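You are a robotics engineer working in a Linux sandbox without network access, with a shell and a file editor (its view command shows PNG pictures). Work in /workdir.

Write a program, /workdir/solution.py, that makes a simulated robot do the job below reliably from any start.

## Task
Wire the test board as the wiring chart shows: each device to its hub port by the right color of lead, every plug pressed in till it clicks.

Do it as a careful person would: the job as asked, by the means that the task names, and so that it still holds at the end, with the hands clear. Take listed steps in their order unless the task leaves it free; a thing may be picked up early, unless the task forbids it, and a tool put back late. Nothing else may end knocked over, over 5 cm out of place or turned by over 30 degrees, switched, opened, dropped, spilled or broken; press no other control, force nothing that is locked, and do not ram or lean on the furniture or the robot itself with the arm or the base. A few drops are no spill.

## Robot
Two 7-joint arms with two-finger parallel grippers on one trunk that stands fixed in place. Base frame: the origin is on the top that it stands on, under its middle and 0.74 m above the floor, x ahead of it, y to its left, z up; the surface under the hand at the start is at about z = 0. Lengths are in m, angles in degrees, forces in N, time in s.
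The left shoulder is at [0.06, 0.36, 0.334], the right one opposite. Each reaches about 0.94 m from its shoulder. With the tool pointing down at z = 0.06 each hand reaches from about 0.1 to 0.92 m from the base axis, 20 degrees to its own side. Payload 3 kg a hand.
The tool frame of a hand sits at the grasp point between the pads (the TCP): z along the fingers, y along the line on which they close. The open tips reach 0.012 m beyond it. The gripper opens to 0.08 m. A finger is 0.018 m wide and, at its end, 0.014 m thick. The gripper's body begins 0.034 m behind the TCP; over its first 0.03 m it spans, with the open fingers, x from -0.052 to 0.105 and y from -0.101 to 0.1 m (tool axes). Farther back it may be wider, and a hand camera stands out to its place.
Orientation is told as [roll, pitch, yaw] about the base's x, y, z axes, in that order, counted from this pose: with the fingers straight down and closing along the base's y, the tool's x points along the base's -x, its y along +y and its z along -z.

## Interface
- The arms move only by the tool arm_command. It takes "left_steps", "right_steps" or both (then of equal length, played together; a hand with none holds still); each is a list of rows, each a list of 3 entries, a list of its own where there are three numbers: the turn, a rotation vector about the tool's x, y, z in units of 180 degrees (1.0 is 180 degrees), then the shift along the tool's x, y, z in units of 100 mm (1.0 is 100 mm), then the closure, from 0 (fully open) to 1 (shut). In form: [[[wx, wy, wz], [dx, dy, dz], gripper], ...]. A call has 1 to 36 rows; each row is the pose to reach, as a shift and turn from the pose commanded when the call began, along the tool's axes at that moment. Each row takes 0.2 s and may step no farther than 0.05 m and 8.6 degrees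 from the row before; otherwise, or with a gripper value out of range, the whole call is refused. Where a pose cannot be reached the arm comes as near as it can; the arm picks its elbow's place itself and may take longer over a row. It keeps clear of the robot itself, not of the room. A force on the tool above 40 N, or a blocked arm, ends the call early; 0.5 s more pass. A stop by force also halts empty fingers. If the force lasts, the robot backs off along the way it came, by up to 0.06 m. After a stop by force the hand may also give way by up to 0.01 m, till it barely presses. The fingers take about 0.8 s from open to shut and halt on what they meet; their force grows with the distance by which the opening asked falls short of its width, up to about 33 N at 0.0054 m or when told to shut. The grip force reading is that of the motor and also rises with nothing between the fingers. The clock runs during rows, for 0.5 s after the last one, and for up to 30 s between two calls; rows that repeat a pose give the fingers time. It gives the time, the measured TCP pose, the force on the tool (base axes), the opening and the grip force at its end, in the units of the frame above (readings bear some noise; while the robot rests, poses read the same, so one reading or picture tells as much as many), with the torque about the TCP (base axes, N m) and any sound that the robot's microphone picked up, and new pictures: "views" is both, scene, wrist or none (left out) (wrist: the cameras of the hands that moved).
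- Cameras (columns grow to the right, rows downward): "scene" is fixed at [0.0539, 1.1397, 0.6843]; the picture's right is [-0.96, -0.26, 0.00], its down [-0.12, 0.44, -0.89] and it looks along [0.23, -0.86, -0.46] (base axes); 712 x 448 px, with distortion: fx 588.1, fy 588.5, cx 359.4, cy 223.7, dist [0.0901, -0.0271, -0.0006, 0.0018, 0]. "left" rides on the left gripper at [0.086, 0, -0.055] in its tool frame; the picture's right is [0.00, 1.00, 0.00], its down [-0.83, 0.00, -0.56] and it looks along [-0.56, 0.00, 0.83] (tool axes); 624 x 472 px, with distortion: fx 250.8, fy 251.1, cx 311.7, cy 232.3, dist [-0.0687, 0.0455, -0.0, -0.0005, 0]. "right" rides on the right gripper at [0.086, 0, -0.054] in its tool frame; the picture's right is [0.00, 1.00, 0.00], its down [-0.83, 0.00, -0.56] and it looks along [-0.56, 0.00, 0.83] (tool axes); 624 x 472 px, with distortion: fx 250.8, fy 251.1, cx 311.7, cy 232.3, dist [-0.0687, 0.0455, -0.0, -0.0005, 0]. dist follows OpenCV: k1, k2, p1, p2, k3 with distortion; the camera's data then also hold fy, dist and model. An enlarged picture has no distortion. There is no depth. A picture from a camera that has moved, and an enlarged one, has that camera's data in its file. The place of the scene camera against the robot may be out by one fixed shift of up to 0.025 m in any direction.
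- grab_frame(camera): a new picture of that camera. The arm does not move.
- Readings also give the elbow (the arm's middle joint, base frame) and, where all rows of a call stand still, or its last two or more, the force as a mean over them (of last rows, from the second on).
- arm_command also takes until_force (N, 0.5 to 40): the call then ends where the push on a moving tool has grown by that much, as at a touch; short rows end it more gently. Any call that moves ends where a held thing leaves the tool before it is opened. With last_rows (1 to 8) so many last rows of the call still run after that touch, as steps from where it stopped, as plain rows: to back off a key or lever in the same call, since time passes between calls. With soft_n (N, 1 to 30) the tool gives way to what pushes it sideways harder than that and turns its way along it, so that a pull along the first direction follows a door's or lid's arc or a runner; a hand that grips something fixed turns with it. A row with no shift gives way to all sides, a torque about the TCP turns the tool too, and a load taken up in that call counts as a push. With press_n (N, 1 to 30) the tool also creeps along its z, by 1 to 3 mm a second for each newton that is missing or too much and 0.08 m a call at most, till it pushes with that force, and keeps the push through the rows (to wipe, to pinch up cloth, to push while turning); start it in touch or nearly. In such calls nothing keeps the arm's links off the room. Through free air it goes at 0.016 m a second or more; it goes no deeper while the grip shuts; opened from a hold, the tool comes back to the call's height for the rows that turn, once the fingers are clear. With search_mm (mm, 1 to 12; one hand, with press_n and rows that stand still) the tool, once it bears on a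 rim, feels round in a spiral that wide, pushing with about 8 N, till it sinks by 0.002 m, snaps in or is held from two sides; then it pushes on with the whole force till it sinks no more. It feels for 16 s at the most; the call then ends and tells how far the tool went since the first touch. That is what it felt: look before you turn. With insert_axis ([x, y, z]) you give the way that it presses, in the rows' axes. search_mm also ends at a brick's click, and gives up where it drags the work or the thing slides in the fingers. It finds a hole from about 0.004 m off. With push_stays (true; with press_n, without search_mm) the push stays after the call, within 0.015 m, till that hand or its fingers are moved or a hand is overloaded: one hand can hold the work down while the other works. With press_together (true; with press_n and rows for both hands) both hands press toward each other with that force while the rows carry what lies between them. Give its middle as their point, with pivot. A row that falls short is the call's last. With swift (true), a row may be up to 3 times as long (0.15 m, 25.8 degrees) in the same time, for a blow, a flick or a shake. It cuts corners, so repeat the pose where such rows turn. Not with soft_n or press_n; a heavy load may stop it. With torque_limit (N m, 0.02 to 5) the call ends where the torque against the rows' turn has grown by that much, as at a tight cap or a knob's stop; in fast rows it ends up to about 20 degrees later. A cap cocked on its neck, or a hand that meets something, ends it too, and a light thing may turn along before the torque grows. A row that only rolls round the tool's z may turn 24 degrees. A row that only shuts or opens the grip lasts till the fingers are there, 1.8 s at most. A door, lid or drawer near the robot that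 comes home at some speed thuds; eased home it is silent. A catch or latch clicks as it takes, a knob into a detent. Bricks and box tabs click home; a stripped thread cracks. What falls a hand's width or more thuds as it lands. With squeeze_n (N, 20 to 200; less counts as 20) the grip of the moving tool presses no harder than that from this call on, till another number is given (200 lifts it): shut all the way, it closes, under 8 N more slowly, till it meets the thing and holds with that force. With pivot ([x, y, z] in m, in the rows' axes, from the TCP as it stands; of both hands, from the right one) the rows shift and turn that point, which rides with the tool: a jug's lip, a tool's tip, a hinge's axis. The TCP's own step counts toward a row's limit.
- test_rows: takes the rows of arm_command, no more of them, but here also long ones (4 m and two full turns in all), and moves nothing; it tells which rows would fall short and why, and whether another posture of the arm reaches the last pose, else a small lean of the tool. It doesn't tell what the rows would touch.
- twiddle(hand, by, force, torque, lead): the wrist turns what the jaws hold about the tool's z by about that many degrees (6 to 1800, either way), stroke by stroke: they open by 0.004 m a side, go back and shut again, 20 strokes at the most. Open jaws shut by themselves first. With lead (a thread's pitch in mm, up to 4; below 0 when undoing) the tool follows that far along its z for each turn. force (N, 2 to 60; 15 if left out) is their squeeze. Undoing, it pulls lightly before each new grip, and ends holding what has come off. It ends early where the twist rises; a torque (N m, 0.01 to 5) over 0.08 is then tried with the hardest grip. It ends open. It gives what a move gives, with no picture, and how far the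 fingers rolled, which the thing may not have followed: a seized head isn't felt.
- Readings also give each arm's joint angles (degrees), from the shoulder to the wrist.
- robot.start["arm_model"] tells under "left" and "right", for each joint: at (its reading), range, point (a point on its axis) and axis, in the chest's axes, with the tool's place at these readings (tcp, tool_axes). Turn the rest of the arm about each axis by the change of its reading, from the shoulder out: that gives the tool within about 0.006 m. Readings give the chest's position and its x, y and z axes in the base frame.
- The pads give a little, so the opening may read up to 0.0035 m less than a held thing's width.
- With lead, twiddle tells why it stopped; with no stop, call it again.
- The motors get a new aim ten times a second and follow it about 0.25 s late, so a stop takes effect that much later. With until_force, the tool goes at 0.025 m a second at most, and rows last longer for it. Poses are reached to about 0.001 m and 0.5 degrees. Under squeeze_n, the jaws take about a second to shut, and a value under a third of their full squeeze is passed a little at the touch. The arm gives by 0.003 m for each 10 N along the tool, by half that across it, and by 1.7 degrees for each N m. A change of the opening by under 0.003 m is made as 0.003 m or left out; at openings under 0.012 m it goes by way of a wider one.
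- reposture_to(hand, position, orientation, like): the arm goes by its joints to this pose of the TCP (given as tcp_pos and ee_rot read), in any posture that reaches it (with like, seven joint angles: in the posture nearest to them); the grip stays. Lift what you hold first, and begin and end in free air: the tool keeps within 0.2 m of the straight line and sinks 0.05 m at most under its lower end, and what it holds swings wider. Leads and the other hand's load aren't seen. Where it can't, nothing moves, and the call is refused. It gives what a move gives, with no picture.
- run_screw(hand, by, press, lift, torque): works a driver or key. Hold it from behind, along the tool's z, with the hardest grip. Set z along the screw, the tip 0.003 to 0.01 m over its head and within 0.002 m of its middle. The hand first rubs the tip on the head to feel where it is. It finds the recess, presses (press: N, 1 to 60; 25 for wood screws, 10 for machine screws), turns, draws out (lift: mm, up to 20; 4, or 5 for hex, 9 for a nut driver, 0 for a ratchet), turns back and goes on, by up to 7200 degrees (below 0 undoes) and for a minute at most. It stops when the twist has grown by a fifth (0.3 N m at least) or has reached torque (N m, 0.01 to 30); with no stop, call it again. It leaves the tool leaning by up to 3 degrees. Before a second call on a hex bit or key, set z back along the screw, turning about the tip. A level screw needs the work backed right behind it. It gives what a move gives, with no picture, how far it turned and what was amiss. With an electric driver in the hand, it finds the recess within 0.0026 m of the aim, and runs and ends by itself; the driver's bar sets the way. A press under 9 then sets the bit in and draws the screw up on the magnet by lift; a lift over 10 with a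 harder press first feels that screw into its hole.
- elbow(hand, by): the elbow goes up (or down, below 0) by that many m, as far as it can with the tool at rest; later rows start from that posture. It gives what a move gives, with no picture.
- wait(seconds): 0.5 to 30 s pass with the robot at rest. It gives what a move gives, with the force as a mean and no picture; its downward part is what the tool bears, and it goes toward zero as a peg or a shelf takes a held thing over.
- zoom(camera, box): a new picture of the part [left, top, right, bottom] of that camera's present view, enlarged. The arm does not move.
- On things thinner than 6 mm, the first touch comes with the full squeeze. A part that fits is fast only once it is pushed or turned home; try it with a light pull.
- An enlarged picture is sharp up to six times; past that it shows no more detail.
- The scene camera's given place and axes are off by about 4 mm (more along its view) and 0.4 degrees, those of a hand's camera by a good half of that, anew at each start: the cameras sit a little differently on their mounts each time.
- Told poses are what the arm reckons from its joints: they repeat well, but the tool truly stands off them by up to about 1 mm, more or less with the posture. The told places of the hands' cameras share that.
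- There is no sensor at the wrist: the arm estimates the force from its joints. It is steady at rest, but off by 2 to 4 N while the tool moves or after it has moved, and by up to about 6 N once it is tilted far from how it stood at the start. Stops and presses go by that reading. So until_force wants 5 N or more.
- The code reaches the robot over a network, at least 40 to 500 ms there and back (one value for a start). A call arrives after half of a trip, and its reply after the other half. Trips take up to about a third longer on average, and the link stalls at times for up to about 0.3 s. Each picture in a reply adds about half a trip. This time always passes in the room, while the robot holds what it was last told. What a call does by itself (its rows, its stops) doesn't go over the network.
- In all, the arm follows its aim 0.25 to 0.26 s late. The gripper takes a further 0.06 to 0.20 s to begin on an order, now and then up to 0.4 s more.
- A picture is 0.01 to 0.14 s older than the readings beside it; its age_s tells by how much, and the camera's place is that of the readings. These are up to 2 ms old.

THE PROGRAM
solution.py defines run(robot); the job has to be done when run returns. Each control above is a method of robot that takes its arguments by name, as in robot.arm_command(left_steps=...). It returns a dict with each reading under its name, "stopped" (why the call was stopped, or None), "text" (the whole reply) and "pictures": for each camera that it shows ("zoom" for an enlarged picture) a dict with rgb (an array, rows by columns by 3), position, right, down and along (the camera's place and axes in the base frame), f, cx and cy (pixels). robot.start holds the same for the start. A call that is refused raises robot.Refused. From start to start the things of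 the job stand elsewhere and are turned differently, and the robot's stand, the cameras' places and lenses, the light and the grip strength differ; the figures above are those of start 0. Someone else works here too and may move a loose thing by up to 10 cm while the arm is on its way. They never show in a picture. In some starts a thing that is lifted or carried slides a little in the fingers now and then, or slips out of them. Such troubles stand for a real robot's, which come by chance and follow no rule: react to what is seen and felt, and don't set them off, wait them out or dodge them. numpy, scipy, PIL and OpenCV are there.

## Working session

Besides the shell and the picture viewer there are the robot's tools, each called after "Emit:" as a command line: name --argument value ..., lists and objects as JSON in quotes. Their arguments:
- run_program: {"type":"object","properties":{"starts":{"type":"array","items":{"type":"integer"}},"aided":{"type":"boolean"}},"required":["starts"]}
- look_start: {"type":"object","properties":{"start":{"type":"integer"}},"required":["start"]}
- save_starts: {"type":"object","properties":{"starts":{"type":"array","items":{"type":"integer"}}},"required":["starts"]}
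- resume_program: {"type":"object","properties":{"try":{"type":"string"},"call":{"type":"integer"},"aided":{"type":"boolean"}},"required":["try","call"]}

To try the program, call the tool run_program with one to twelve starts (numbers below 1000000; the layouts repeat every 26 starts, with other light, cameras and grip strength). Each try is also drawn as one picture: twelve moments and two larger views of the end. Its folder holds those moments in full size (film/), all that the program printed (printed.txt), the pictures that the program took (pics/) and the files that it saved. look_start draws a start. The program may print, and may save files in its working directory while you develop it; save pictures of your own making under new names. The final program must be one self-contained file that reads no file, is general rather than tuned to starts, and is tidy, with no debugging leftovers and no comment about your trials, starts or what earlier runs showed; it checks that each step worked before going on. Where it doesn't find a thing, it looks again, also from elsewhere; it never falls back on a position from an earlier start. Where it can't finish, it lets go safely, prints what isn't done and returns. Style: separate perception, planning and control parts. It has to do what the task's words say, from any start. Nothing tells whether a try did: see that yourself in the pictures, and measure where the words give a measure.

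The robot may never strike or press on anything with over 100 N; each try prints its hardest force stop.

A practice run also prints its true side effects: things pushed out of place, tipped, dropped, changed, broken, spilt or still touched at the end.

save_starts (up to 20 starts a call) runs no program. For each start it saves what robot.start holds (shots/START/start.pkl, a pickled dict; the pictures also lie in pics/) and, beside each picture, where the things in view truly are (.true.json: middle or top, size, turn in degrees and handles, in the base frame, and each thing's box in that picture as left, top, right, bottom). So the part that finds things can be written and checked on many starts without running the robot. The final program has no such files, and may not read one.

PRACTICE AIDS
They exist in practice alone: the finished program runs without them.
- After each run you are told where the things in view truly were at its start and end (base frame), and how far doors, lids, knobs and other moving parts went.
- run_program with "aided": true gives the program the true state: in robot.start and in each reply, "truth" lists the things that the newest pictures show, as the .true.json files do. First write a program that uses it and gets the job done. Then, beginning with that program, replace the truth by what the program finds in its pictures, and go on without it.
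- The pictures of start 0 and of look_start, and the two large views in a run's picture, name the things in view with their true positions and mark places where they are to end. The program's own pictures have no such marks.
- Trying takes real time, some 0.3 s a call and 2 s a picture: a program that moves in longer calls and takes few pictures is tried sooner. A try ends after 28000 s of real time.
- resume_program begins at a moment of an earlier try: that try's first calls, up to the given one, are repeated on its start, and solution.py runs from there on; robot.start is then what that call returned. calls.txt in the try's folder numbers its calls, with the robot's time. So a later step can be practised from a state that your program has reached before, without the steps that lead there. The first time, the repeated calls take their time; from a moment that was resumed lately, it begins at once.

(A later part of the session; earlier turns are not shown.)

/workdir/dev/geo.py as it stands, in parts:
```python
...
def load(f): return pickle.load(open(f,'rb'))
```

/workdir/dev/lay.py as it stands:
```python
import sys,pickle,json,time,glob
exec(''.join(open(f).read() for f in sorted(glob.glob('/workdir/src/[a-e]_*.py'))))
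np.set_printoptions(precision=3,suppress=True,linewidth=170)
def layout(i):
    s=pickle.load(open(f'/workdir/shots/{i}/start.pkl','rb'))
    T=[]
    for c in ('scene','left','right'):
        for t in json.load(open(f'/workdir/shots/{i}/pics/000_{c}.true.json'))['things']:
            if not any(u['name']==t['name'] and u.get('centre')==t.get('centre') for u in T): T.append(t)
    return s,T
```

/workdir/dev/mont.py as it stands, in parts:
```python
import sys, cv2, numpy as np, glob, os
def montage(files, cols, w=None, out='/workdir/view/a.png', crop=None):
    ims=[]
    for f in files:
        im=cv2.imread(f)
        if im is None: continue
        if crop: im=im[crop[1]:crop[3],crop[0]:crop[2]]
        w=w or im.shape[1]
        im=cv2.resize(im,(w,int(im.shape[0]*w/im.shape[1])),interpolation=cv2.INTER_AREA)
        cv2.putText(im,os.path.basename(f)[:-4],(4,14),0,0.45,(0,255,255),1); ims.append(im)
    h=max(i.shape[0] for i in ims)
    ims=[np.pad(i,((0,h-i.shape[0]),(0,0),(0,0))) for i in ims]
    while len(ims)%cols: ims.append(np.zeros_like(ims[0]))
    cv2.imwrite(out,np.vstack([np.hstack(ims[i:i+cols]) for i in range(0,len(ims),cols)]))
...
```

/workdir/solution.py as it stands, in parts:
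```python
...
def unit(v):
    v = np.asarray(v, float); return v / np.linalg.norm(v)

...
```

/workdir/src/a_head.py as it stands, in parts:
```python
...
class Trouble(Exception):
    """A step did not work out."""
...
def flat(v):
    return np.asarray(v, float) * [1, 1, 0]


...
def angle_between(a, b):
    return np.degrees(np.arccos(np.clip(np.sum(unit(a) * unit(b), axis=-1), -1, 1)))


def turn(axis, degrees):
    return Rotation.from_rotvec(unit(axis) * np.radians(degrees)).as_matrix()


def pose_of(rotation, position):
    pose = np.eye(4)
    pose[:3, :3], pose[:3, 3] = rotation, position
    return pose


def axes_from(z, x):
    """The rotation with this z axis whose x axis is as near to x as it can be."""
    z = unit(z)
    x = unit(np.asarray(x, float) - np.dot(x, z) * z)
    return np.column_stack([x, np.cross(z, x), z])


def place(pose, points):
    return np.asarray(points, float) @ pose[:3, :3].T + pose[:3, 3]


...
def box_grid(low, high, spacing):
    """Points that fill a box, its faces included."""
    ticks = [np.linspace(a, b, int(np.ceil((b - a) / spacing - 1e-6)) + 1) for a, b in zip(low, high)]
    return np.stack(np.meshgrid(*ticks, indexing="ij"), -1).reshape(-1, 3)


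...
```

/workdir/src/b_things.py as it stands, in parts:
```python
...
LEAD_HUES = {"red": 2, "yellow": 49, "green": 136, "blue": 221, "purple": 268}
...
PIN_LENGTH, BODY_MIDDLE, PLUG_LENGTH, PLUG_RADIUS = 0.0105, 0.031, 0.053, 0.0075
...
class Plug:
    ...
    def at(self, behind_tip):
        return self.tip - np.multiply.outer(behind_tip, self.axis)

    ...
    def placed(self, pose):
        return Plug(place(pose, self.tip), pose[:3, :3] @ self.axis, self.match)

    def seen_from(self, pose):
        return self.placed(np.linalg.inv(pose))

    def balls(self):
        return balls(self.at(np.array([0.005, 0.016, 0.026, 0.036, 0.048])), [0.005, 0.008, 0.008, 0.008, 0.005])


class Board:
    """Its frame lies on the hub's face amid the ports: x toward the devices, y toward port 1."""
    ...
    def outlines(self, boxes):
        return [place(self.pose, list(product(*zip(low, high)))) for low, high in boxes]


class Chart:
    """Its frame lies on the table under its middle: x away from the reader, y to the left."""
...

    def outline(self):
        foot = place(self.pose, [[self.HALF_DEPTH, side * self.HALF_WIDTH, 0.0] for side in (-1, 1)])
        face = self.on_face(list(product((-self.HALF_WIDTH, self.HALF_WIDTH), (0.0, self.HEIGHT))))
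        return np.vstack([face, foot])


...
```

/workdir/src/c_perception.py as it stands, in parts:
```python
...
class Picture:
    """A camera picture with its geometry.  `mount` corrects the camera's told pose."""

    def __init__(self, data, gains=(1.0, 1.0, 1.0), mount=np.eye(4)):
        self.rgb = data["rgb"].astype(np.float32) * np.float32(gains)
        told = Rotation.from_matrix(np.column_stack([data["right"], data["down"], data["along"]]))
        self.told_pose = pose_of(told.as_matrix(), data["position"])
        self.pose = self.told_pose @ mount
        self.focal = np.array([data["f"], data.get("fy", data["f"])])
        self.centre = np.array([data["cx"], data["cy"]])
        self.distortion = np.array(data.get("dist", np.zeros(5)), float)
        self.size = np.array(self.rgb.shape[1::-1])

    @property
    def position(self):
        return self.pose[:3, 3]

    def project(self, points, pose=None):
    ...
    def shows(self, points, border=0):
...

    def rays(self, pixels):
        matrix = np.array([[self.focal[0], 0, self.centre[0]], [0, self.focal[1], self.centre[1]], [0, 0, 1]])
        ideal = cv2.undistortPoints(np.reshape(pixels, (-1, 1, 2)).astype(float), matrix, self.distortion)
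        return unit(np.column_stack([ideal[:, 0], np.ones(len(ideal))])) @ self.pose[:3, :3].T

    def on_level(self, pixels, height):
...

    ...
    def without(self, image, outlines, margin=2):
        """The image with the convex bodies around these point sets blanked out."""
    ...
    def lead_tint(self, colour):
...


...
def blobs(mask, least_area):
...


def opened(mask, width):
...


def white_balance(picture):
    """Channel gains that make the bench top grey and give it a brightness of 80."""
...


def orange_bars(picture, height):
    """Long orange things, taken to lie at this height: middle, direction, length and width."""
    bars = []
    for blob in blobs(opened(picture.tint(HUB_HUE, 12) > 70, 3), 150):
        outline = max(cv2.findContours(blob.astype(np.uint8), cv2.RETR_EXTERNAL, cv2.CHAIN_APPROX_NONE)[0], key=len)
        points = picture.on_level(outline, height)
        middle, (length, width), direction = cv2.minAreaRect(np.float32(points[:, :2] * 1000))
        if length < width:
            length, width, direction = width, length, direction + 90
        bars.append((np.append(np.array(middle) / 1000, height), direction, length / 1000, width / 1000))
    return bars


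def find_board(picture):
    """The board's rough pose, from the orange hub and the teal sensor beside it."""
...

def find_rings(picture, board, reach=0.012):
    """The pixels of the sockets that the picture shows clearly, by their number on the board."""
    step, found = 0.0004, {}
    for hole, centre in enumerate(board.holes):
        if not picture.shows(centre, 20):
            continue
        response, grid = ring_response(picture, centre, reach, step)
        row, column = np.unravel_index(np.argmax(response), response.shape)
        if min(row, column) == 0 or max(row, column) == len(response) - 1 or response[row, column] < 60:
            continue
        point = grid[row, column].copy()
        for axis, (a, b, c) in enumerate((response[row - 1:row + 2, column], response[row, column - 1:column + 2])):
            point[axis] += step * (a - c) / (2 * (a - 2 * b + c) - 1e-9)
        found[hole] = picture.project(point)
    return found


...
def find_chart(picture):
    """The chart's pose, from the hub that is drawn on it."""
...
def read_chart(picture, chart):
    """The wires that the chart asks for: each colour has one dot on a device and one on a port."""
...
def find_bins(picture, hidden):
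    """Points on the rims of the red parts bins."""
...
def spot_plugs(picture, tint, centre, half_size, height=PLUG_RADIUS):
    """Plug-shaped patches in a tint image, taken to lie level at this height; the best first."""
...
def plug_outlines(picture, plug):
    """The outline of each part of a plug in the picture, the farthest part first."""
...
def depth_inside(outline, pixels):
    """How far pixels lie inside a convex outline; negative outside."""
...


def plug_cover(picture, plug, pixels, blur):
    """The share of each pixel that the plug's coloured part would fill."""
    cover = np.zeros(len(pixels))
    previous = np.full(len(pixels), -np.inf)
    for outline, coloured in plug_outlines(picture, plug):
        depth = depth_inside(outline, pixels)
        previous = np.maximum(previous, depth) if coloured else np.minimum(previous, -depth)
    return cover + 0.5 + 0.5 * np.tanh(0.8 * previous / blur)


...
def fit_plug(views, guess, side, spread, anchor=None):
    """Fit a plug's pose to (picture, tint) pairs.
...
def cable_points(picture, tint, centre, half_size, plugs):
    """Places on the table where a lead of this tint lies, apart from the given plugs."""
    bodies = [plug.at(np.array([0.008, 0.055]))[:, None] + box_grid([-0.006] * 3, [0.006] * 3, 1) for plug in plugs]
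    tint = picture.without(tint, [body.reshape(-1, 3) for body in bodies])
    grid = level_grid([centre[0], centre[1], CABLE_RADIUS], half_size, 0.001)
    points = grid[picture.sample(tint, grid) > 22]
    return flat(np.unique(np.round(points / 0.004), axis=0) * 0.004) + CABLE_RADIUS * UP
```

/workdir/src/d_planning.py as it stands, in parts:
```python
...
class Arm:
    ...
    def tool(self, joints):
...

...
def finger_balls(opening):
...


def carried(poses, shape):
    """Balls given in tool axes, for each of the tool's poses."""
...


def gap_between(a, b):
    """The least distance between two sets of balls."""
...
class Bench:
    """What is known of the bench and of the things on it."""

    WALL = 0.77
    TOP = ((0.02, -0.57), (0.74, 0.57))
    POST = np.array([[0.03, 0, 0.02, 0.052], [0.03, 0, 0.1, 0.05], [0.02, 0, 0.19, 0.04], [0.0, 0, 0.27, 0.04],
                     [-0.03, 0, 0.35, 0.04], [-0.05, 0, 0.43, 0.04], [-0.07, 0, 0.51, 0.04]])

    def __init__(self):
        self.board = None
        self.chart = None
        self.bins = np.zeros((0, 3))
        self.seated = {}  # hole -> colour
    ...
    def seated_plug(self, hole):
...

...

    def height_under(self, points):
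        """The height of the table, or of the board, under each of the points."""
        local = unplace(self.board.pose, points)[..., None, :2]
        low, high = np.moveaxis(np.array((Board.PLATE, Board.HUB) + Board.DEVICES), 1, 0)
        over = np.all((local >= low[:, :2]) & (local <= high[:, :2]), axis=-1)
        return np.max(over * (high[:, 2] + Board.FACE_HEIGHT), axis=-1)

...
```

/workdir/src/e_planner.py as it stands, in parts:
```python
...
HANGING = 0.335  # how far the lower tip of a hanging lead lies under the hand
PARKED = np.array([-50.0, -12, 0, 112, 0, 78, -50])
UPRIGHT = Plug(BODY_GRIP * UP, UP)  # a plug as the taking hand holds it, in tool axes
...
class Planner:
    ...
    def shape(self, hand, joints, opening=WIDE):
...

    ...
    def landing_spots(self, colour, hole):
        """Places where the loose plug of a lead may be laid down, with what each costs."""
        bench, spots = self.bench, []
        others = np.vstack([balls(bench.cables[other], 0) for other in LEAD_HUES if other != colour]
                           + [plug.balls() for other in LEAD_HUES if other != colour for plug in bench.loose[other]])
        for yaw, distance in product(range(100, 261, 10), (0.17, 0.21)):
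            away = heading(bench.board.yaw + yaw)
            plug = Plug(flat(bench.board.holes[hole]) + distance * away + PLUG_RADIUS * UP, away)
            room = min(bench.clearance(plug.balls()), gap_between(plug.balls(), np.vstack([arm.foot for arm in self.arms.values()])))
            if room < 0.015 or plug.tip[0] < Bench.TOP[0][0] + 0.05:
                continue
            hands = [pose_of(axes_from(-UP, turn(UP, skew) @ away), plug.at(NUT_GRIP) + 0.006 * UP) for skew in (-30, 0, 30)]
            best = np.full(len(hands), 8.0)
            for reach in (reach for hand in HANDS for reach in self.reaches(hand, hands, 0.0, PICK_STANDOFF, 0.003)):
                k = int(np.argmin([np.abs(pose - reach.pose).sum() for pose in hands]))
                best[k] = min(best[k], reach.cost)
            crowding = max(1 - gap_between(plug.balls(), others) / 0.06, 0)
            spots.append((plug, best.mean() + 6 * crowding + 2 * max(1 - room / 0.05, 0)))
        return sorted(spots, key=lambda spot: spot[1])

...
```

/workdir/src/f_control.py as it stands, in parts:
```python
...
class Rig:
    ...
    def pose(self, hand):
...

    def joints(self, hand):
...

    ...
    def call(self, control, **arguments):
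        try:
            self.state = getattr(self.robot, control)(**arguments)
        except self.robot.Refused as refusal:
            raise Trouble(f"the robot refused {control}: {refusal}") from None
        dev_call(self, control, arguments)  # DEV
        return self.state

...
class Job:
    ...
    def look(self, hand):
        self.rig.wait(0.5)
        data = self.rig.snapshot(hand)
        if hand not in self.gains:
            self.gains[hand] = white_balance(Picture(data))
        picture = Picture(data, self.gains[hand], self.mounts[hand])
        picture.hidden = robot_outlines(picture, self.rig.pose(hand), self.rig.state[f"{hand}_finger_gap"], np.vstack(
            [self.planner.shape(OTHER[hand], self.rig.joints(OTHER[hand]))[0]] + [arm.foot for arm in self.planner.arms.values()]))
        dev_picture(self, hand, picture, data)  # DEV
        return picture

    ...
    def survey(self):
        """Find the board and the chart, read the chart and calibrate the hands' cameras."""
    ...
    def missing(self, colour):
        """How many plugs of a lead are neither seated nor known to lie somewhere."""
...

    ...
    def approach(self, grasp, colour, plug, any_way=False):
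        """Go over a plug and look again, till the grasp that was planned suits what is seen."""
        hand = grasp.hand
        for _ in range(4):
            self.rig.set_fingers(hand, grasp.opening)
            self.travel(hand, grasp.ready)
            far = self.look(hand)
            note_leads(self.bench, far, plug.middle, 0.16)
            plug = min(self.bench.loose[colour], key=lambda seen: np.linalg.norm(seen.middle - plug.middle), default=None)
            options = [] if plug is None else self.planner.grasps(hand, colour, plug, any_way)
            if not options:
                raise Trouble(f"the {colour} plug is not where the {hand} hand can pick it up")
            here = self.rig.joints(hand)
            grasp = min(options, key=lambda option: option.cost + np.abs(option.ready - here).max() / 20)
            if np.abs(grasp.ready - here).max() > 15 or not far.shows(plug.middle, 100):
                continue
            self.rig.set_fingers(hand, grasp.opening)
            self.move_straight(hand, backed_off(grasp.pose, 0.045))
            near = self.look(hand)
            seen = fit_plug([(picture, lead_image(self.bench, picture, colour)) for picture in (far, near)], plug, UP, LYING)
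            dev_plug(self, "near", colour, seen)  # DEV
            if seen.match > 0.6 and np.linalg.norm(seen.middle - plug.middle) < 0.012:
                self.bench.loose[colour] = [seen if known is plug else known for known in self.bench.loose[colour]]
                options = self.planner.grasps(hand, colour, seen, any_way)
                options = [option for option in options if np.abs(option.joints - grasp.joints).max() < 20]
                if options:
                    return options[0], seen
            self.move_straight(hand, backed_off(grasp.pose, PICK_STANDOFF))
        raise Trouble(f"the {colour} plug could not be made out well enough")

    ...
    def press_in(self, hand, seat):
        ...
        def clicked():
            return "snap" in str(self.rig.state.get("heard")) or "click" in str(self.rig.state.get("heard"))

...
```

```bash
cd /workdir && df -h . | tail -1 && ls runs/009_start3/pics | head -4 && python3 - <<'E'
p='src/c_perception.py'; s=open(p).read()
s=s.replace('''    """A camera picture with its geometry.  `mount` corrects the camera's told pose."""

    def __init__(self, data, gains=(1.0, 1.0, 1.0), mount=np.eye(4)):
''','''    """A camera picture with its geometry.

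    `mount` corrects the camera's told pose; `blockers` are balls that may block its view.
    """

    def __init__(self, data, gains=(1.0, 1.0, 1.0), mount=np.eye(4), blockers=np.zeros((0, 4))):
        self.blockers = blockers
''')
s=s.replace('''    def rays(self, pixels):''','''    def sees(self, points, border=15):
        """Whether points are in the picture, with nothing of the robot in front of them."""
        sight, centres = np.reshape(points, (-1, 3)) - self.position, self.blockers[:, :3] - self.position
        shares = np.clip(sight @ centres.T / np.sum(sight * sight, axis=1, keepdims=True), 0, 1)
        misses = np.linalg.norm(shares[..., None] * sight[:, None] - centres, axis=-1)
        return self.shows(points, border) & np.all(misses > self.blockers[:, 3], axis=1)

    def rays(self, pixels):''')
s=s.replace('''    cover = np.zeros(len(pixels))
    previous = np.full(len(pixels), -np.inf)
    for outline, coloured in plug_outlines(picture, plug):
        depth = depth_inside(outline, pixels)
        previous = np.maximum(previous, depth) if coloured else np.minimum(previous, -depth)
    return cover + 0.5 + 0.5 * np.tanh(0.8 * previous / blur)''','''    inside = np.full(len(pixels), -np.inf)
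    for outline, coloured in plug_outlines(picture, plug):
        depth = depth_inside(outline, pixels)
        inside = np.maximum(inside, depth) if coloured else np.minimum(inside, -depth)
    return 0.5 + 0.5 * np.tanh(0.8 * inside / blur)''')
s+='''

def between_pads(plug, grip):
    """A plug in tool axes, once the closing fingers have centred it at `grip` behind its tip."""
    axis = unit(plug.axis * [1, 0, 1])
    return Plug(plug.at(grip) * [1, 0, 1] + grip * axis, axis)


def fit_held_plug(pictures, colour, expected, tool):
    """Fit a plug between the pads: it may have slid and turned in the plane between them."""
    views = [(picture, picture.lead_tint(colour)) for picture in pictures]
    side = np.cross(tool[:3, 1], expected.axis)
    best = expected
    for pitch, slide in product((0, -25, 25), (0.0, -0.008, 0.008)):
        moved = pose_of(turn(tool[:3, 1], pitch), tool[:3, 3] + slide * expected.axis) @ pose_of(np.eye(3), -tool[:3, 3])
        plug = fit_plug(views, expected.placed(moved), side, (0.002, 0.0003, 0.002, 6, 0.5), expected)
        best = plug if best is expected or plug.match > best.match + 0.02 else best
        if best.match > 0.8:
            break
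    return best


def lead_image(bench, picture, colour):
    """The tint of a lead's colour, without the other things that have it too."""
    alike = {"red": (Board.KNOBS[0], Board.KNOBS[2]), "yellow": (Board.HUB, Board.DEVICES[0], Board.KNOBS[1], Board.KNOBS[3])}
    hidden = bench.board.outlines(alike.get(colour, ())) + [bench.chart.outline()]
    hidden += [bench.seated_plug(hole).outline() for hole in bench.seated if bench.seated[hole] == colour]
    return picture.without(picture.lead_tint(colour), hidden)


def resting_plug(bench, picture, plug):
    """The same patch of the picture, taken as a plug that lies on whatever is under it."""
    for height in (Board.FACE_HEIGHT, Board.FACE_HEIGHT + Board.PLATE[1][2], 0.0):
        middle = picture.on_level(picture.project(plug.middle), height + PLUG_RADIUS)[0]
        if bench.height_under(middle) > height - 0.001:
            return Plug(middle + BODY_MIDDLE * plug.axis, plug.axis)


def note_leads(bench, picture, centre, half_size):
    """Bring what is known of the loose plugs and cables up to date, in a square around centre."""
    def out_of_sight(points):
        return ~picture.sees(points) | (np.abs(np.reshape(points, (-1, 3)) - centre)[:, :2].max(axis=1) > half_size)

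    def is_new(plug, known):
        return all(np.linalg.norm(other.at(np.linspace(0, 0.07, 15)) - plug.middle, axis=1).min() > 0.011 for other in known)

    for colour in LEAD_HUES:
        count = 2 - list(bench.seated.values()).count(colour)
        if count == 0:
            continue
        tint, plugs = lead_image(bench, picture, colour), []
        for spot in spot_plugs(picture, tint, centre, half_size):
            if len(plugs) < count and spot.match > 0.55 and bench.has_room_for(spot.middle) and is_new(spot, plugs):
                plug = fit_plug([(picture, tint)], resting_plug(bench, picture, spot), UP, (0.0002, 0.01, 0.01, 0.5, 20))
                if plug.match > 0.62 and picture.sees(plug.middle)[0] and is_new(plug, plugs):
                    plugs.append(plug)
        unseen = [plug for plug in bench.loose[colour] if out_of_sight(plug.middle)[0] and is_new(plug, plugs)]
        bench.loose[colour] = (plugs + unseen)[:count]
        cable = cable_points(picture, tint, centre, half_size, bench.loose[colour])
        bench.cables[colour] = np.vstack([cable[bench.has_room_for(cable)], bench.cables[colour][out_of_sight(bench.cables[colour])]])


def note_bins(bench, picture):
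    rims = find_bins(picture, bench.board.outlines(Board.KNOBS) + [bench.chart.outline()])
    bench.bins = np.unique(np.vstack([bench.bins, rims[np.abs(rims[:, 1]) < 0.7]]), axis=0)
'''
s=s.replace('''    bodies = [plug.at(np.array([0.008, 0.055]))[:, None] + box_grid([-0.006] * 3, [0.006] * 3, 1) for plug in plugs]
    tint = picture.without(tint, [body.reshape(-1, 3) for body in bodies])
''','''    tint = picture.without(tint, [plug.outline() for plug in plugs])
''')
s=s.replace("def find_rings(picture, board, reach=0.012):","def find_rings(picture, board, reach=0.014):")
open(p,'w').write(s)
p='src/b_things.py'; s=open(p).read()
s=s.replace('''    def balls(self):''','''    def outline(self):
        corners = box_grid([-0.008, -0.008, -PLUG_LENGTH], [0.008, 0.008, 0.0], 1)
        return place(pose_of(axes_from(self.axis, np.roll(self.axis, 1) * [1, -1, 1] + 0.1), self.tip), corners)

    def balls(self):''')
open(p,'w').write(s)
p='src/d_planning.py'; s=open(p).read()
s=s.replace('''    TOP = ((0.02, -0.57), (0.74, 0.57))''','''    TOP = ((-0.05, -0.62), (0.74, 0.62))''')
s=s.replace('''    def height_under(''','''    def has_room_for(self, points):
        """Whether points lie over the bench top, and not where the bins stand."""
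        on_top = np.all((points[..., :2] > self.TOP[0]) & (points[..., :2] < self.TOP[1]), axis=-1)
        return on_top & (gap_between(balls(flat(points), 0)[:, None], balls(flat(self.bins), 0)) > 0.02).reshape(on_top.shape)

    def height_under(''')
open(p,'w').write(s)
p='src/e_planner.py'; s=open(p).read()
s=s.replace("PARKED = np.array([-50.0, -12, 0, 112, 0, 78, -50])","PARKED = np.array([-47.0, -40, 0, 120, 0, 100, -45])")
s=s.replace("plug.tip[0] < Bench.TOP[0][0] + 0.05","plug.tip[0] < 0.07")
open(p,'w').write(s)
p='src/f_control.py'; s=open(p).read()
s=s.replace('''        picture = Picture(data, self.gains[hand], self.mounts[hand])
        picture.hidden = robot_outlines(picture, self.rig.pose(hand), self.rig.state[f"{hand}_finger_gap"], np.vstack(
            [self.planner.shape(OTHER[hand], self.rig.joints(OTHER[hand]))[0]] + [arm.foot for arm in self.planner.arms.values()]))
''','''        fingers = carried(self.rig.pose(hand)[None], finger_balls(self.rig.state[f"{hand}_finger_gap"]))[0]
        other = self.planner.shape(OTHER[hand], self.rig.joints(OTHER[hand]))[0]
        blockers = np.vstack([fingers, other] + [arm.foot for arm in self.planner.arms.values()])
        picture = Picture(data, self.gains[hand], self.mounts[hand], blockers)
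''')
s=s.replace('''            seen = fit_plug([(picture, lead_image(self.bench, picture, colour)) for picture in (far, near)], plug, UP, LYING)
''','''            views = [(picture, picture.lead_tint(colour)) for picture in (far, near)]
            seen = fit_plug(views, plug, UP, (0.003, 0.01, 0.01, 5, 20))
''')
open(p,'w').write(s)
E
cat > dev/hooks.py <<'E'


import pickle, time as _time, os, json
np.set_printoptions(precision=4, suppress=True, linewidth=200)
DEV = dict(n=0, pics=[], truth=[], t0=_time.process_time(), log=open('log.txt', 'w'), job=None)
def dev_log(*a):
    print(*a, file=DEV['log'], flush=True)
def dev_note(*a):
    dev_log('   ', *[round(x, 4) if isinstance(x, float) else x for x in a])
def dev_call(rig, control, arguments):
    DEV['n'] += 1
    s = rig.state
    if 'truth' in s and s.get('pictures'):
        t = s['truth']; DEV['truth'] = t['things'] if isinstance(t, dict) else t
    if control in ('wait', 'grab_frame', 'zoom'): return
    h = arguments.get('hand') or ('left' if 'left_steps' in arguments else 'right')
    extra = [l for l in s['text'].split('\n') if l.strip() and not l.startswith(('left_', 'right_', 'chest', 'time', 'left joints', 'right joints'))]
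    opts = {k: v for k, v in arguments.items() if k in ('until_force', 'press_n', 'search_mm')}
    dev_log(DEV['n'], 't%.0f' % s['time'], control[:3], h[0], s[h + '_tcp_pos'], [round(v) for v in s[h + '_joint angles']], 'F', s[h + '_force'], 'gap', s[h + '_finger_gap'], opts or '', s['stopped'] or '', ' '.join(extra)[:200])
def dev_picture(job, hand, picture, data):
    k = len(DEV['pics'])
    cv2.imwrite('p%03d.png' % k, data['rgb'][:, :, ::-1])
    DEV['pics'].append(dict(data={a: b for a, b in data.items() if a != 'rgb'}, hand=hand, gains=job.gains[hand], mount=job.mounts[hand], pose=job.rig.pose(hand), blockers=picture.blockers, truth=DEV['truth'], call=DEV['n']))
    dev_log('    pic', k, hand, 'call', DEV['n'])
def dev_plug(job, tag, colour, plug, pose=None):
    txt = ''
    ts = [t for t in DEV['truth'] if t['name'] == colour + ' plug']
    if ts:
        t = min(ts, key=lambda t: np.linalg.norm(t['centre'] - plug.at(0.0265)))
        txt = 'err %s tilt %s/%.1f' % (((plug.at(0.0265) - t['centre']) * 1000).round(1), t.get('tilt'), angle_between(plug.axis, -UP))
    p = plug if pose is None else plug.seen_from(pose)
    dev_log('   ', tag, colour, 'm%.2f' % plug.match, 'tip', (p.tip * 1000).round(1), 'axis', p.axis.round(3), txt)
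def dev_dump(job, name):
    b = job.bench
    pickle.dump(dict(board=(b.board.pose[:3, 3], b.board.yaw), chart=b.chart.pose, bins=b.bins, seated=dict(b.seated), cables=dict(b.cables),
        loose={c: [(p.tip, p.axis, p.match) for p in v] for c, v in b.loose.items()}, wires=[(w.colour, w.device, w.port) for w in job.wires],
        gains=job.gains, mounts=job.mounts, boards={h: (x.pose[:3, 3], x.yaw) for h, x in job.boards.items()}, closure=dict(job.rig.closure),
        start={k: v for k, v in DEV['start'].items() if k != 'pictures'}), open(name, 'wb'))
def dev_end(job):
    pickle.dump(DEV['pics'], open('pics.pkl', 'wb'))
    try: dev_dump(job, 'bench.pkl')
    except Exception as e: dev_log('no dump', e)
    print('calls', DEV['n'], 'pics', len(DEV['pics']), 'cpu %.0f' % (_time.process_time() - DEV['t0']), 'seated', len(job.bench.seated))
E
cat > dev/main_survey.py <<'E'
def dev_main(job):
    DEV['start'] = job.rig.robot.start
    job.survey()
    dev_log({c: [(p.middle.round(3), round(p.match, 2)) for p in v] for c, v in job.bench.loose.items()})
    raise Trouble('stop; missing %s' % [c for c in LEAD_HUES if job.missing(c)])
E
cat > dev/main_full.py <<'E'
def dev_main(job):
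    DEV['start'] = job.rig.robot.start
E
cat > dev/build.py <<'E'
import sys, glob
src = ''.join(open(f).read() for f in sorted(glob.glob('/workdir/src/[a-z]_*.py')))
mode = sys.argv[1]
if mode == 'final':
    src = ''.join(l for l in src.splitlines(True) if not l.rstrip().endswith('# DEV'))
else:
    src += open('/workdir/dev/hooks.py').read() + open(f'/workdir/dev/main_{mode}.py').read()
compile(src, 'solution.py', 'exec')
open('/workdir/solution.py', 'w').write(src)
print(len(src.splitlines()), 'lines')
E
python3 - <<'E'
exec(open('/workdir/dev/lay.py').read())
d=pickle.load(open('/workdir/runs/009_start11/cL.pkl','rb'))[0]; g=white_balance(Picture(pickle.load(open('/workdir/runs/009_start11/oL.pkl','rb'))[0]))
p=Picture(d,g); print(orange_bars(p,0.103)); cv2.imwrite('/workdir/view/a.png',np.hstack([d['rgb'][:,:,::-1],np.repeat(np.clip(p.tint(30,12),0,255)[...,None],3,2).astype(np.uint8)]))
E
python3 dev/build.py survey
```

```text
/dev/vda        252G  1.7G   80G   3% /
000_left.json
000_left.png
000_right.json
000_right.png
[(array([ 0.362, -0.019,  0.103]), 179.81578826904297, 0.03089280891418457, 0.028390163421630858), (array([ 0.522, -0.222,  0.103]), 149.07103729248047, 0.06553045654296875, 0.024557767868041994), (array([ 0.533, -0.185,  0.103]), 156.62535858154297, 0.06343729400634765, 0.04034937286376953), (array([ 0.57 , -0.06 ,  0.103]), 73.62236022949219, 0.21478384399414063, 0.05999845886230469), (array([0.633, 0.395, 0.103]), 4.686952590942383, 0.09395128631591797, 0.05141438293457031), (array([ 0.631, -0.584,  0.103]), 178.73954010009766, 0.08411961364746094, 0.040968692779541016), (array([ 0.633, -0.468,  0.103]), 177.5741729736328, 0.08582957458496093, 0.04708816146850586), (array([0.657, 0.591, 0.103]), 43.01691436767578, 0.0661657943725586, 0.03535089111328125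)]
1538 lines
```

View /workdir/view/a.png

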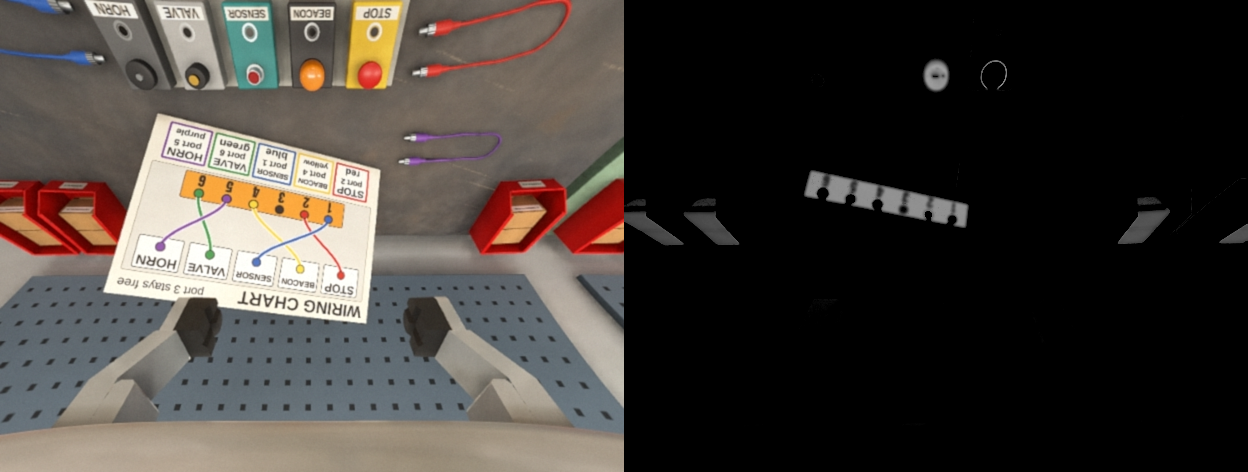

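```bash
cd /workdir && python3 - <<'E'
p='src/c_perception.py'; s=open(p).read()
s=s.replace('''    for blob in blobs(opened(picture.tint(HUB_HUE, 12) > 70, 3), 150):''','''    mask = cv2.morphologyEx(np.uint8(picture.tint(HUB_HUE, 12) > 70), cv2.MORPH_CLOSE, np.ones((5, 5)))
    for blob in blobs(opened(mask, 3), 150):''')
open(p,'w').write(s)
exec(open('/workdir/dev/lay.py').read())
for i in range(12):
    L=lambda n: pickle.load(open(f'/workdir/runs/009_start{i}/{n}.pkl','rb'))[0]
    g=white_balance(Picture(L('oL'))); p=Picture(L('cL'),g); c=find_chart(p); print(c is not None and read_chart(p,c) is not None, find_board(Picture(L('bL'),g)) is not None,end=' | ')
E
python3 dev/build.py survey
```

```text
True True | True True | True True | True True | True True | True True | True True | True True | True True | True True | True True | True True | 1539 lines
```

Emit:
run_program --starts '[3]' --aided true

```text
start 3: the program crashed; ended at 11 s after 8 calls; force stops 0; side effects: none; picture: runs/010_start3/film.png
truly, at the start (base frame, m): red lead middle [0.478, 0.196, 0.005]; red plug middle [0.446, 0.104, 0.008], turned -11.0 degrees; red plug middle [0.495, 0.095, 0.008], turned 169.0 degrees; yellow lead middle [0.274, -0.477, 0.004]; yellow plug middle [0.215, -0.397, 0.008], turned 22.0 degrees; yellow plug middle [0.262, -0.378, 0.008], turned -159.0 degrees; blue lead middle [0.463, -0.451, 0.004]; blue plug middle [0.392, -0.38, 0.008], turned -151.0 degrees; blue plug middle [0.436, -0.354, 0.008], turned 31.0 degrees; green lead middle [0.149, 0.145, 0.004]; green plug middle [0.138, 0.046, 0.008], turned -172.0 degrees; green plug middle [0.187, 0.053, 0.008], turned 8.0 degrees; purple lead middle [0.433, 0.283, 0.004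]; purple plug middle [0.409, 0.186, 0.008], turned 1.0 degrees; purple plug middle [0.46, 0.187, 0.008], turned -179.0 degrees; wiring chart middle [0.591, -0.218, 0.133], turned -84.0 degrees
truly, at the end (base frame, m): red lead middle [0.478, 0.196, 0.005]; red plug middle [0.446, 0.104, 0.008], turned -11.0 degrees; red plug middle [0.495, 0.095, 0.008], turned 169.0 degrees; yellow lead middle [0.274, -0.477, 0.004]; yellow plug middle [0.215, -0.397, 0.008], turned 22.0 degrees; yellow plug middle [0.262, -0.378, 0.008], turned -159.0 degrees; blue lead middle [0.463, -0.451, 0.004]; blue plug middle [0.392, -0.38, 0.008], turned -151.0 degrees; blue plug middle [0.436, -0.354, 0.008], turned 31.0 degrees; green lead middle [0.149, 0.145, 0.004]; green plug middle [0.138, 0.046, 0.008], turned -172.0 degrees; green plug middle [0.187, 0.053, 0.008], turned 8.0 degrees; purple lead middle [0.433, 0.283, 0.004]; purple plug middle [0.409, 0.186, 0.008], turned 1.0 degrees; purple plug middle [0.46, 0.187, 0.008], turned -179.0 degrees
Traceback (most recent call last):
  File "solution.py", line 1486, in run
    dev_main(job)  # DEV
    ~~~~~~~~^^^^^
  File "solution.py", line 1537, in dev_main
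    job.survey()
    ~~~~~~~~~~^^
  File "solution.py", line 1215, in survey
    board = self.locate_board(hand)
  File "solution.py", line 1223, in locate_board
    board = find_board(self.overview(hand, ahead, inward))
                       ~~~~~~~~~~~~~^^^^^^^^^^^^^^^^^^^^^
  File "solution.py", line 1206, in overview
    return self.go_and_look(hand, pose_of(turn([0, 1, 0], 15) @ TOOL_DOWN, [0.38 + ahead, side * (0.27 - inward), 0.42]))
           ~~~~~~~~~~~~~~~~^^^^^^^^^^^^^^^^^^^^^^^^^^^^^^^^^^^^^^^^^^^^^^^^^^^^^^^^^^^^^^^^^^^^^^^^^^^^^^^^^^^^^^^^^^^^^^
  File "solution.py", line 1187, in go_and_look
    return self.look(hand)
           ~~~~~~~~~^^^^^^
  File "solution.py", line 1196, in look
    fingers = carried(self.rig.pose(hand)[None], finger_balls(self.rig.state[f"{hand}_finger_gap"]))[0]
                      ~~~~~~~~~~~~~^^^^^^
  File "solution.py", line 1091, in pose
    rotation = Rotation.from_euler("xyz", self.state[f"{hand}_ee_rot"], degrees=True).as_matrix()
                                          ~~~~~~~~~~^^^^^^^^^^^^^^^^^^
KeyError: 'left_ee_rot'
```

```bash
cd /workdir && python3 - <<'E'
p='src/f_control.py'; s=open(p).read()
s=s.replace('''            self.state = getattr(self.robot, control)(**arguments)
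''','''            self.state = {**self.state, "heard": "", **getattr(self.robot, control)(**arguments)}
''')
s=s.replace('''            return "snap" in str(self.rig.state.get("heard")) or "click" in str(self.rig.state.get("heard"))''','''            return any(sound in str(self.rig.state["heard"]) for sound in ("snap", "click"))''')
open(p,'w').write(s)
E
python3 dev/build.py survey
```

```text
1539 lines
```

Emit:
run_program --starts '[3]' --aided true

```text
start 3: the program ran to its end; ended at 123 s after 82 calls; force stops 0; side effects: none; picture: runs/011_start3/film.png
truly, at the start (base frame, m): red lead middle [0.478, 0.196, 0.005]; red plug middle [0.446, 0.104, 0.008], turned -11.0 degrees; red plug middle [0.495, 0.095, 0.008], turned 169.0 degrees; yellow lead middle [0.274, -0.477, 0.004]; yellow plug middle [0.215, -0.397, 0.008], turned 22.0 degrees; yellow plug middle [0.262, -0.378, 0.008], turned -159.0 degrees; blue lead middle [0.463, -0.451, 0.004]; blue plug middle [0.392, -0.38, 0.008], turned -151.0 degrees; blue plug middle [0.436, -0.354, 0.008], turned 31.0 degrees; green lead middle [0.149, 0.145, 0.004]; green plug middle [0.138, 0.046, 0.008], turned -172.0 degrees; green plug middle [0.187, 0.053, 0.008], turned 8.0 degrees; purple lead middle [0.433, 0.283, 0.004]; purple plug middle [0.409, 0.186, 0.008], turned 1.0 degrees; purple plug middle [0.46, 0.187, 0.008], turned -179.0 degrees; wiring chart middle [0.591, -0.218, 0.133], turned -84.0 degrees
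truly, at the end (base frame, m): red lead middle [0.478, 0.196, 0.005]; red plug middle [0.446, 0.104, 0.008], turned -11.0 degrees; red plug middle [0.495, 0.095, 0.008], turned 169.0 degrees; yellow lead middle [0.274, -0.477, 0.004]; yellow plug middle [0.215, -0.397, 0.008], turned 22.0 degrees; yellow plug middle [0.262, -0.378, 0.008], turned -159.0 degrees; blue lead middle [0.463, -0.451, 0.004]; blue plug middle [0.392, -0.38, 0.008], turned -151.0 degrees; blue plug middle [0.436, -0.354, 0.008], turned 31.0 degrees; green lead middle [0.149, 0.145, 0.004]; green plug middle [0.138, 0.046, 0.008], turned -172.0 degrees; green plug middle [0.187, 0.053, 0.008], turned 8.0 degrees; purple lead middle [0.433, 0.283, 0.004]; purple plug middle [0.409, 0.186, 0.008], turned 1.0 degrees; purple plug middle [0.46, 0.187, 0.008], turned -179.0 degrees
Not done: stop; missing ['red', 'purple']
calls 82 pics 17 cpu 13 seated 0
```

```bash
cd /workdir && cat $(ls -d runs/* | tail -1)/log.txt | cut -c1-220
```

```text
1 t2 arm l [0.5776, 0.2492, 0.4196] [8, -6, 4, 112, 0, 73, 12] F [-0.6, -1.7, -0.4] gap 0.0363   
2 t4 arm r [0.4331, -0.2599, 0.4201] [6, -32, 8, 136, 4, 75, 11] F [-0.3, -1.2, -1.1] gap 0.0355   
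3 t5 rep r [0.3482, -0.4348, 0.4997] [-20, -46, 3, 134, 2, 92, -17] F [-0.5, -0.7, -0.4] gap 0.0355   
4 t7 rep r [0.2725, -0.5883, 0.5695] [-45, -40, -1, 120, -1, 100, -44] F [1.2, -1.4, 0.8] gap 0.0355   
5 t9 rep l [0.3997, 0.0548, 0.4197] [36, -14, 2, 119, 9, 83, 37] F [-0.3, -0.6, -1.0] gap 0.0363   
6 t10 rep l [0.3493, -0.0003, 0.4201] [46, -11, 1, 117, 11, 85, 45] F [0.4, 0.1, -1.1] gap 0.0363   
    pic 0 left call 8
9 t13 rep l [0.36, -0.0985, 0.4001] [57, -6, 3, 118, -14, 62, 67] F [-1.0, 0.6, 0.6] gap 0.0363   
    pic 1 left call 11
12 t16 rep l [0.3029, -0.0994, 0.1703] [56, 9, 6, 133, -2, 37, 63] F [-0.3, -1.6, 0.7] gap 0.0363   
    pic 2 left call 14
    calibrate left [ 0.2621 -0.1     0.0341] -0.0784 9 0.1618 1.6612 [-0.     -0.0005  0.0007]
15 t20 rep l [0.3023, -0.1003, 0.1502] [59, 12, 3, 133, -1, 35, -37] F [-0.6, -1.3, -0.1] gap 0.0363   
    pic 3 left call 17
    calibrate left [ 0.2609 -0.0997  0.034 ] -0.0131 7 0.2382 1.8879 [ 0.0005 -0.0016 -0.0004]
18 t25 rep l [0.3015, -0.0999, 0.1698] [60, 9, 3, 133, -1, 37, -127] F [-1.2, -0.3, -1.2] gap 0.0363   
    pic 4 left call 20
    calibrate left [ 0.2609 -0.0996  0.034 ] -0.0984 11 0.2113 2.2388 [ 0.     -0.0016 -0.0004]
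21 t28 rep l [0.3558, 0.0941, 0.2822] [40, -23, 2, 150, 0, 52, -94] F [-1.5, -1.7, -0.2] gap 0.0363   
22 t30 rep l [0.3577, 0.3302, 0.4199] [5, -48, 1, 147, 0, 81, -64] F [0.3, -1.7, -1.9] gap 0.0363   
23 t32 rep l [0.2987, 0.5235, 0.5324] [-33, -46, -1, 129, -1, 97, -49] F [-0.6, -1.9, -1.2] gap 0.0363   
24 t33 rep l [0.273, 0.5881, 0.5704] [-45, -40, -2, 120, -1, 100, -44] F [-0.7, -1.2, -1.4] gap 0.0363   
25 t35 rep r [0.2996, -0.3854, 0.5183] [-8, -53, -1, 134, 3, 102, -8] F [0.5, -0.1, -1.3] gap 0.0355   
26 t37 rep r [0.3233, -0.2011, 0.4718] [26, -42, -1, 135, 8, 92, 26] F [-1.0, -3.2, -0.9] gap 0.0355   
27 t39 rep r [0.35, 0.0005, 0.4204] [45, -11, 2, 117, 11, 85, 44] F [-0.1, -1.7, -1.6] gap 0.0355   
    pic 5 right call 29
30 t42 rep r [0.3366, -0.0804, 0.2173] [41, -15, 4, 154, 4, 43, 43] F [1.0, 1.0, -1.3] gap 0.0355   
31 t43 rep r [0.3328, -0.0993, 0.1703] [43, -12, 1, 160, 0, 32, 43] F [-1.2, 0.7, -1.6] gap 0.0355   
    pic 6 right call 33
    calibrate right [ 0.2603 -0.0988  0.0342] -0.0306 9 0.2207 0.774 [-0.     -0.0016  0.0023]
34 t48 rep r [0.3302, -0.0987, 0.1499] [48, -8, -4, 160, -1, 28, -56] F [0.6, -0.1, 0.3] gap 0.0355   
    pic 7 right call 36
    calibrate right [ 0.2608 -0.1001  0.0342] -0.0872 10 0.2125 1.6307 [-0.0014 -0.0008  0.0028]
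37 t52 rep r [0.3306, -0.1, 0.1703] [44, -12, 0, 160, 0, 32, -146] F [-1.0, 0.1, -3.0] gap 0.0355   
    pic 8 right call 39
    calibrate right [ 0.2607 -0.1     0.0342] -0.1153 10 0.2213 1.6738 [-0.002  -0.0007  0.003 ]
40 t57 rep r [0.3596, -0.2014, 0.3184] [27, -31, 0, 150, 2, 70, -50] F [-1.1, 0.4, -3.7] gap 0.0355   
41 t59 rep r [0.3801, -0.2699, 0.4202] [12, -31, 1, 134, 4, 92, 13] F [-0.1, -0.2, -2.7] gap 0.0355   
    pic 9 right call 43
44 t64 rep l [0.3362, 0.3994, 0.4804] [-8, -44, -1, 135, 2, 98, -8] F [0.1, -0.5, -0.9] gap 0.0363   
45 t66 rep l [0.3803, 0.27, 0.42] [13, -31, 0, 134, 4, 92, 13] F [-0.5, -0.7, -0.7] gap 0.0363   
    pic 10 left call 47
48 t70 rep l [0.3197, 0.4494, 0.5044] [-21, -46, 0, 132, 2, 100, -20] F [-0.2, -2.5, -1.8] gap 0.0363   
49 t71 rep l [0.273, 0.5884, 0.5701] [-45, -40, -2, 120, -1, 100, -44] F [0.3, -1.6, -0.1] gap 0.0363   
50 t73 rep r [0.3345, -0.0431, 0.4205] [44, -19, 1, 124, 10, 85, 42] F [-0.7, -2.2, -1.7] gap 0.0355   
51 t74 rep r [0.33, -0.0199, 0.4203] [44, -16, 2, 122, 11, 85, 44] F [0.1, -1.6, -1.7] gap 0.0355   
    pic 11 right call 53
54 t79 rep r [0.3103, -0.2156, 0.472] [21, -45, 2, 137, 9, 94, 22] F [1.1, 0.1, 0.2] gap 0.0355   
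55 t81 rep r [0.2919, -0.3933, 0.5187] [-12, -54, 0, 135, 4, 103, -11] F [-0.6, 2.7, -0.7] gap 0.0355   
56 t82 rep r [0.2727, -0.5889, 0.57] [-45, -40, -1, 120, -1, 100, -44] F [0.3, 0.5, -0.8] gap 0.0355   
57 t84 rep l [0.2927, 0.3924, 0.5183] [-9, -54, -1, 135, 3, 102, -9] F [0.4, 0.7, -1.3] gap 0.0363   
58 t86 rep l [0.311, 0.2142, 0.4711] [26, -45, -1, 137, 7, 94, 25] F [0.2, -0.4, 0.6] gap 0.0363   
59 t88 rep l [0.3295, 0.0197, 0.4199] [45, -16, 2, 122, 12, 85, 44] F [-0.3, -0.5, -0.7] gap 0.0363   
    pic 12 left call 61
62 t92 rep l [0.3101, 0.2157, 0.4717] [22, -46, 2, 137, 9, 94, 23] F [0.5, -1.9, -0.1] gap 0.0363   
63 t94 rep l [0.2929, 0.3929, 0.5182] [-12, -54, 0, 135, 4, 103, -11] F [0.1, -0.9, -0.9] gap 0.0363   
64 t96 rep l [0.2725, 0.5885, 0.5705] [-45, -40, -2, 120, -1, 100, -44] F [-1.7, -1.1, 0.7] gap 0.0363   
65 t98 rep r [0.3804, -0.4696, 0.42] [-16, -30, 0, 134, -4, 91, -16] F [-2.4, -1.1, -1.9] gap 0.0355   
    pic 13 right call 67
68 t102 rep r [0.2728, -0.5887, 0.57] [-45, -40, -1, 120, -1, 100, -44] F [-1.0, -0.6, -2.4] gap 0.0355   
69 t104 rep l [0.3801, 0.4694, 0.42] [-16, -30, 0, 133, -4, 91, -16] F [-0.3, -1.2, 0.6] gap 0.0363   
    pic 14 left call 71
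72 t108 rep l [0.2729, 0.5881, 0.57] [-45, -40, -1, 120, -1, 100, -44] F [0.5, -0.4, -1.9] gap 0.0363   
73 t110 rep r [0.3872, -0.4293, 0.495] [-12, -35, -1, 126, 1, 96, -11] F [0.1, -1.7, -1.1] gap 0.0355   
74 t111 rep r [0.5008, -0.2693, 0.4195] [10, -10, 1, 115, 3, 90, 10] F [-0.2, -1.5, -1.0] gap 0.0355   
    pic 15 right call 76
77 t116 rep r [0.3793, -0.4394, 0.5001] [-15, -36, 0, 127, 2, 96, -14] F [1.0, 0.7, -0.8] gap 0.0355   
78 t117 rep r [0.2727, -0.5887, 0.5703] [-45, -40, -2, 120, -1, 100, -44] F [-0.3, 1.1, -2.7] gap 0.0355   
79 t119 rep l [0.3935, 0.4187, 0.4904] [-10, -34, -1, 127, 1, 95, -10] F [-1.4, -0.8, 0.1] gap 0.0363   
80 t122 rep l [0.5004, 0.2712, 0.421] [10, -10, 0, 115, 3, 90, 10] F [0.5, -0.9, -0.2] gap 0.0363   
    pic 16 left call 82
{'red': [], 'yellow': [(array([ 0.263, -0.384,  0.008]), 0.86), (array([ 0.217, -0.402,  0.008]), 0.85)], 'green': [(array([0.187, 0.057, 0.008]), 0.85), (array([0.137, 0.051, 0.008]), 0.86)], 'blue': [(array([ 0.394, -0
```

```bash
cd /workdir && cat >> dev/lay.py <<'E'
def rundir(prefix): return sorted(glob.glob('/workdir/runs/'+prefix+'*'),key=lambda d:(d[:17],len(d)))[-1] if prefix!='last' else sorted(glob.glob('/workdir/runs/*'))[-1]
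def load_pic(d,k):
    m=pickle.load(open(d+'/pics.pkl','rb'))[k]; data=dict(m['data'],rgb=cv2.imread(d+'/p%03d.png'%k)[:,:,::-1])
    p=Picture(data,m['gains'],m['mount'],m['blockers']); p.meta=m; return p
def load_bench(d,name='bench.pkl'):
    D=pickle.load(open(d+'/'+name,'rb')); b=Bench(); b.board=Board(*D['board']); b.chart=Chart(0,0,0); b.chart.pose=D['chart']; b.bins=D['bins']; b.seated=D['seated']; b.cables=D['cables']
    b.loose={c:[Plug(*p) for p in v] for c,v in D['loose'].items()}
    return b,D
E
python3 - <<'E'
exec(open('/workdir/dev/lay.py').read())
d=rundir('011'); b,D=load_bench(d)
print(b.bins[(b.bins[:,0]<0.58)][:10], len(b.bins), b.bins.min(0),b.bins.max(0))
p=load_pic(d,10)
for c in ('red','purple'):
    t=lead_image(b,p,c)
    for s in spot_plugs(p,t,(0.38,0.27),0.33): print(c,s.middle,s.match,b.has_room_for(s.middle),p.sees(s.middle),fit_plug([(p,t)],resting_plug(b,p,s),UP,(0.0002,0.01,0.01,0.5,20)).match)
cv2.imwrite('/workdir/view/a.png',np.hstack([cv2.imread(d+'/p010.png'),np.repeat(np.clip(lead_image(b,p,'red')+lead_image(b,p,'purple'),0,255)[...,None],3,2).astype(np.uint8)]))
E
```

```text
[[0.42 0.14 0.06]
 [0.42 0.16 0.06]
 [0.44 0.06 0.06]
 [0.44 0.08 0.06]
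 [0.44 0.1  0.06]
 [0.44 0.12 0.06]
 [0.44 0.14 0.06]
 [0.44 0.16 0.06]
 [0.44 0.18 0.06]
 [0.44 0.2  0.06]] 350 [ 0.42 -0.68  0.06] [0.78 0.68 0.06]
red [0.446 0.108 0.007] 0.8790469765663147 False [ True] 0.7863011426483006
red [0.495 0.098 0.007] 0.8510763049125671 False [ True] 0.7950352985454575
red [0.449 0.122 0.007] 0.552518904209137 False [ True] 0.5878730476165681
red [0.498 0.112 0.007] 0.5378643274307251 False [ True] 0.597260819052825
purple [0.46  0.191 0.007] 0.9278994202613831 False [ True] 0.8208985108067537
purple [0.409 0.19  0.007] 0.927682638168335 True [ True] 0.8234221365886056
purple [0.46  0.205 0.007] 0.6015754342079163 False [ True] 0.5419524606185798
purple [0.409 0.204 0.007] 0.5884660482406616 True [ True] 0.55972154465467
```

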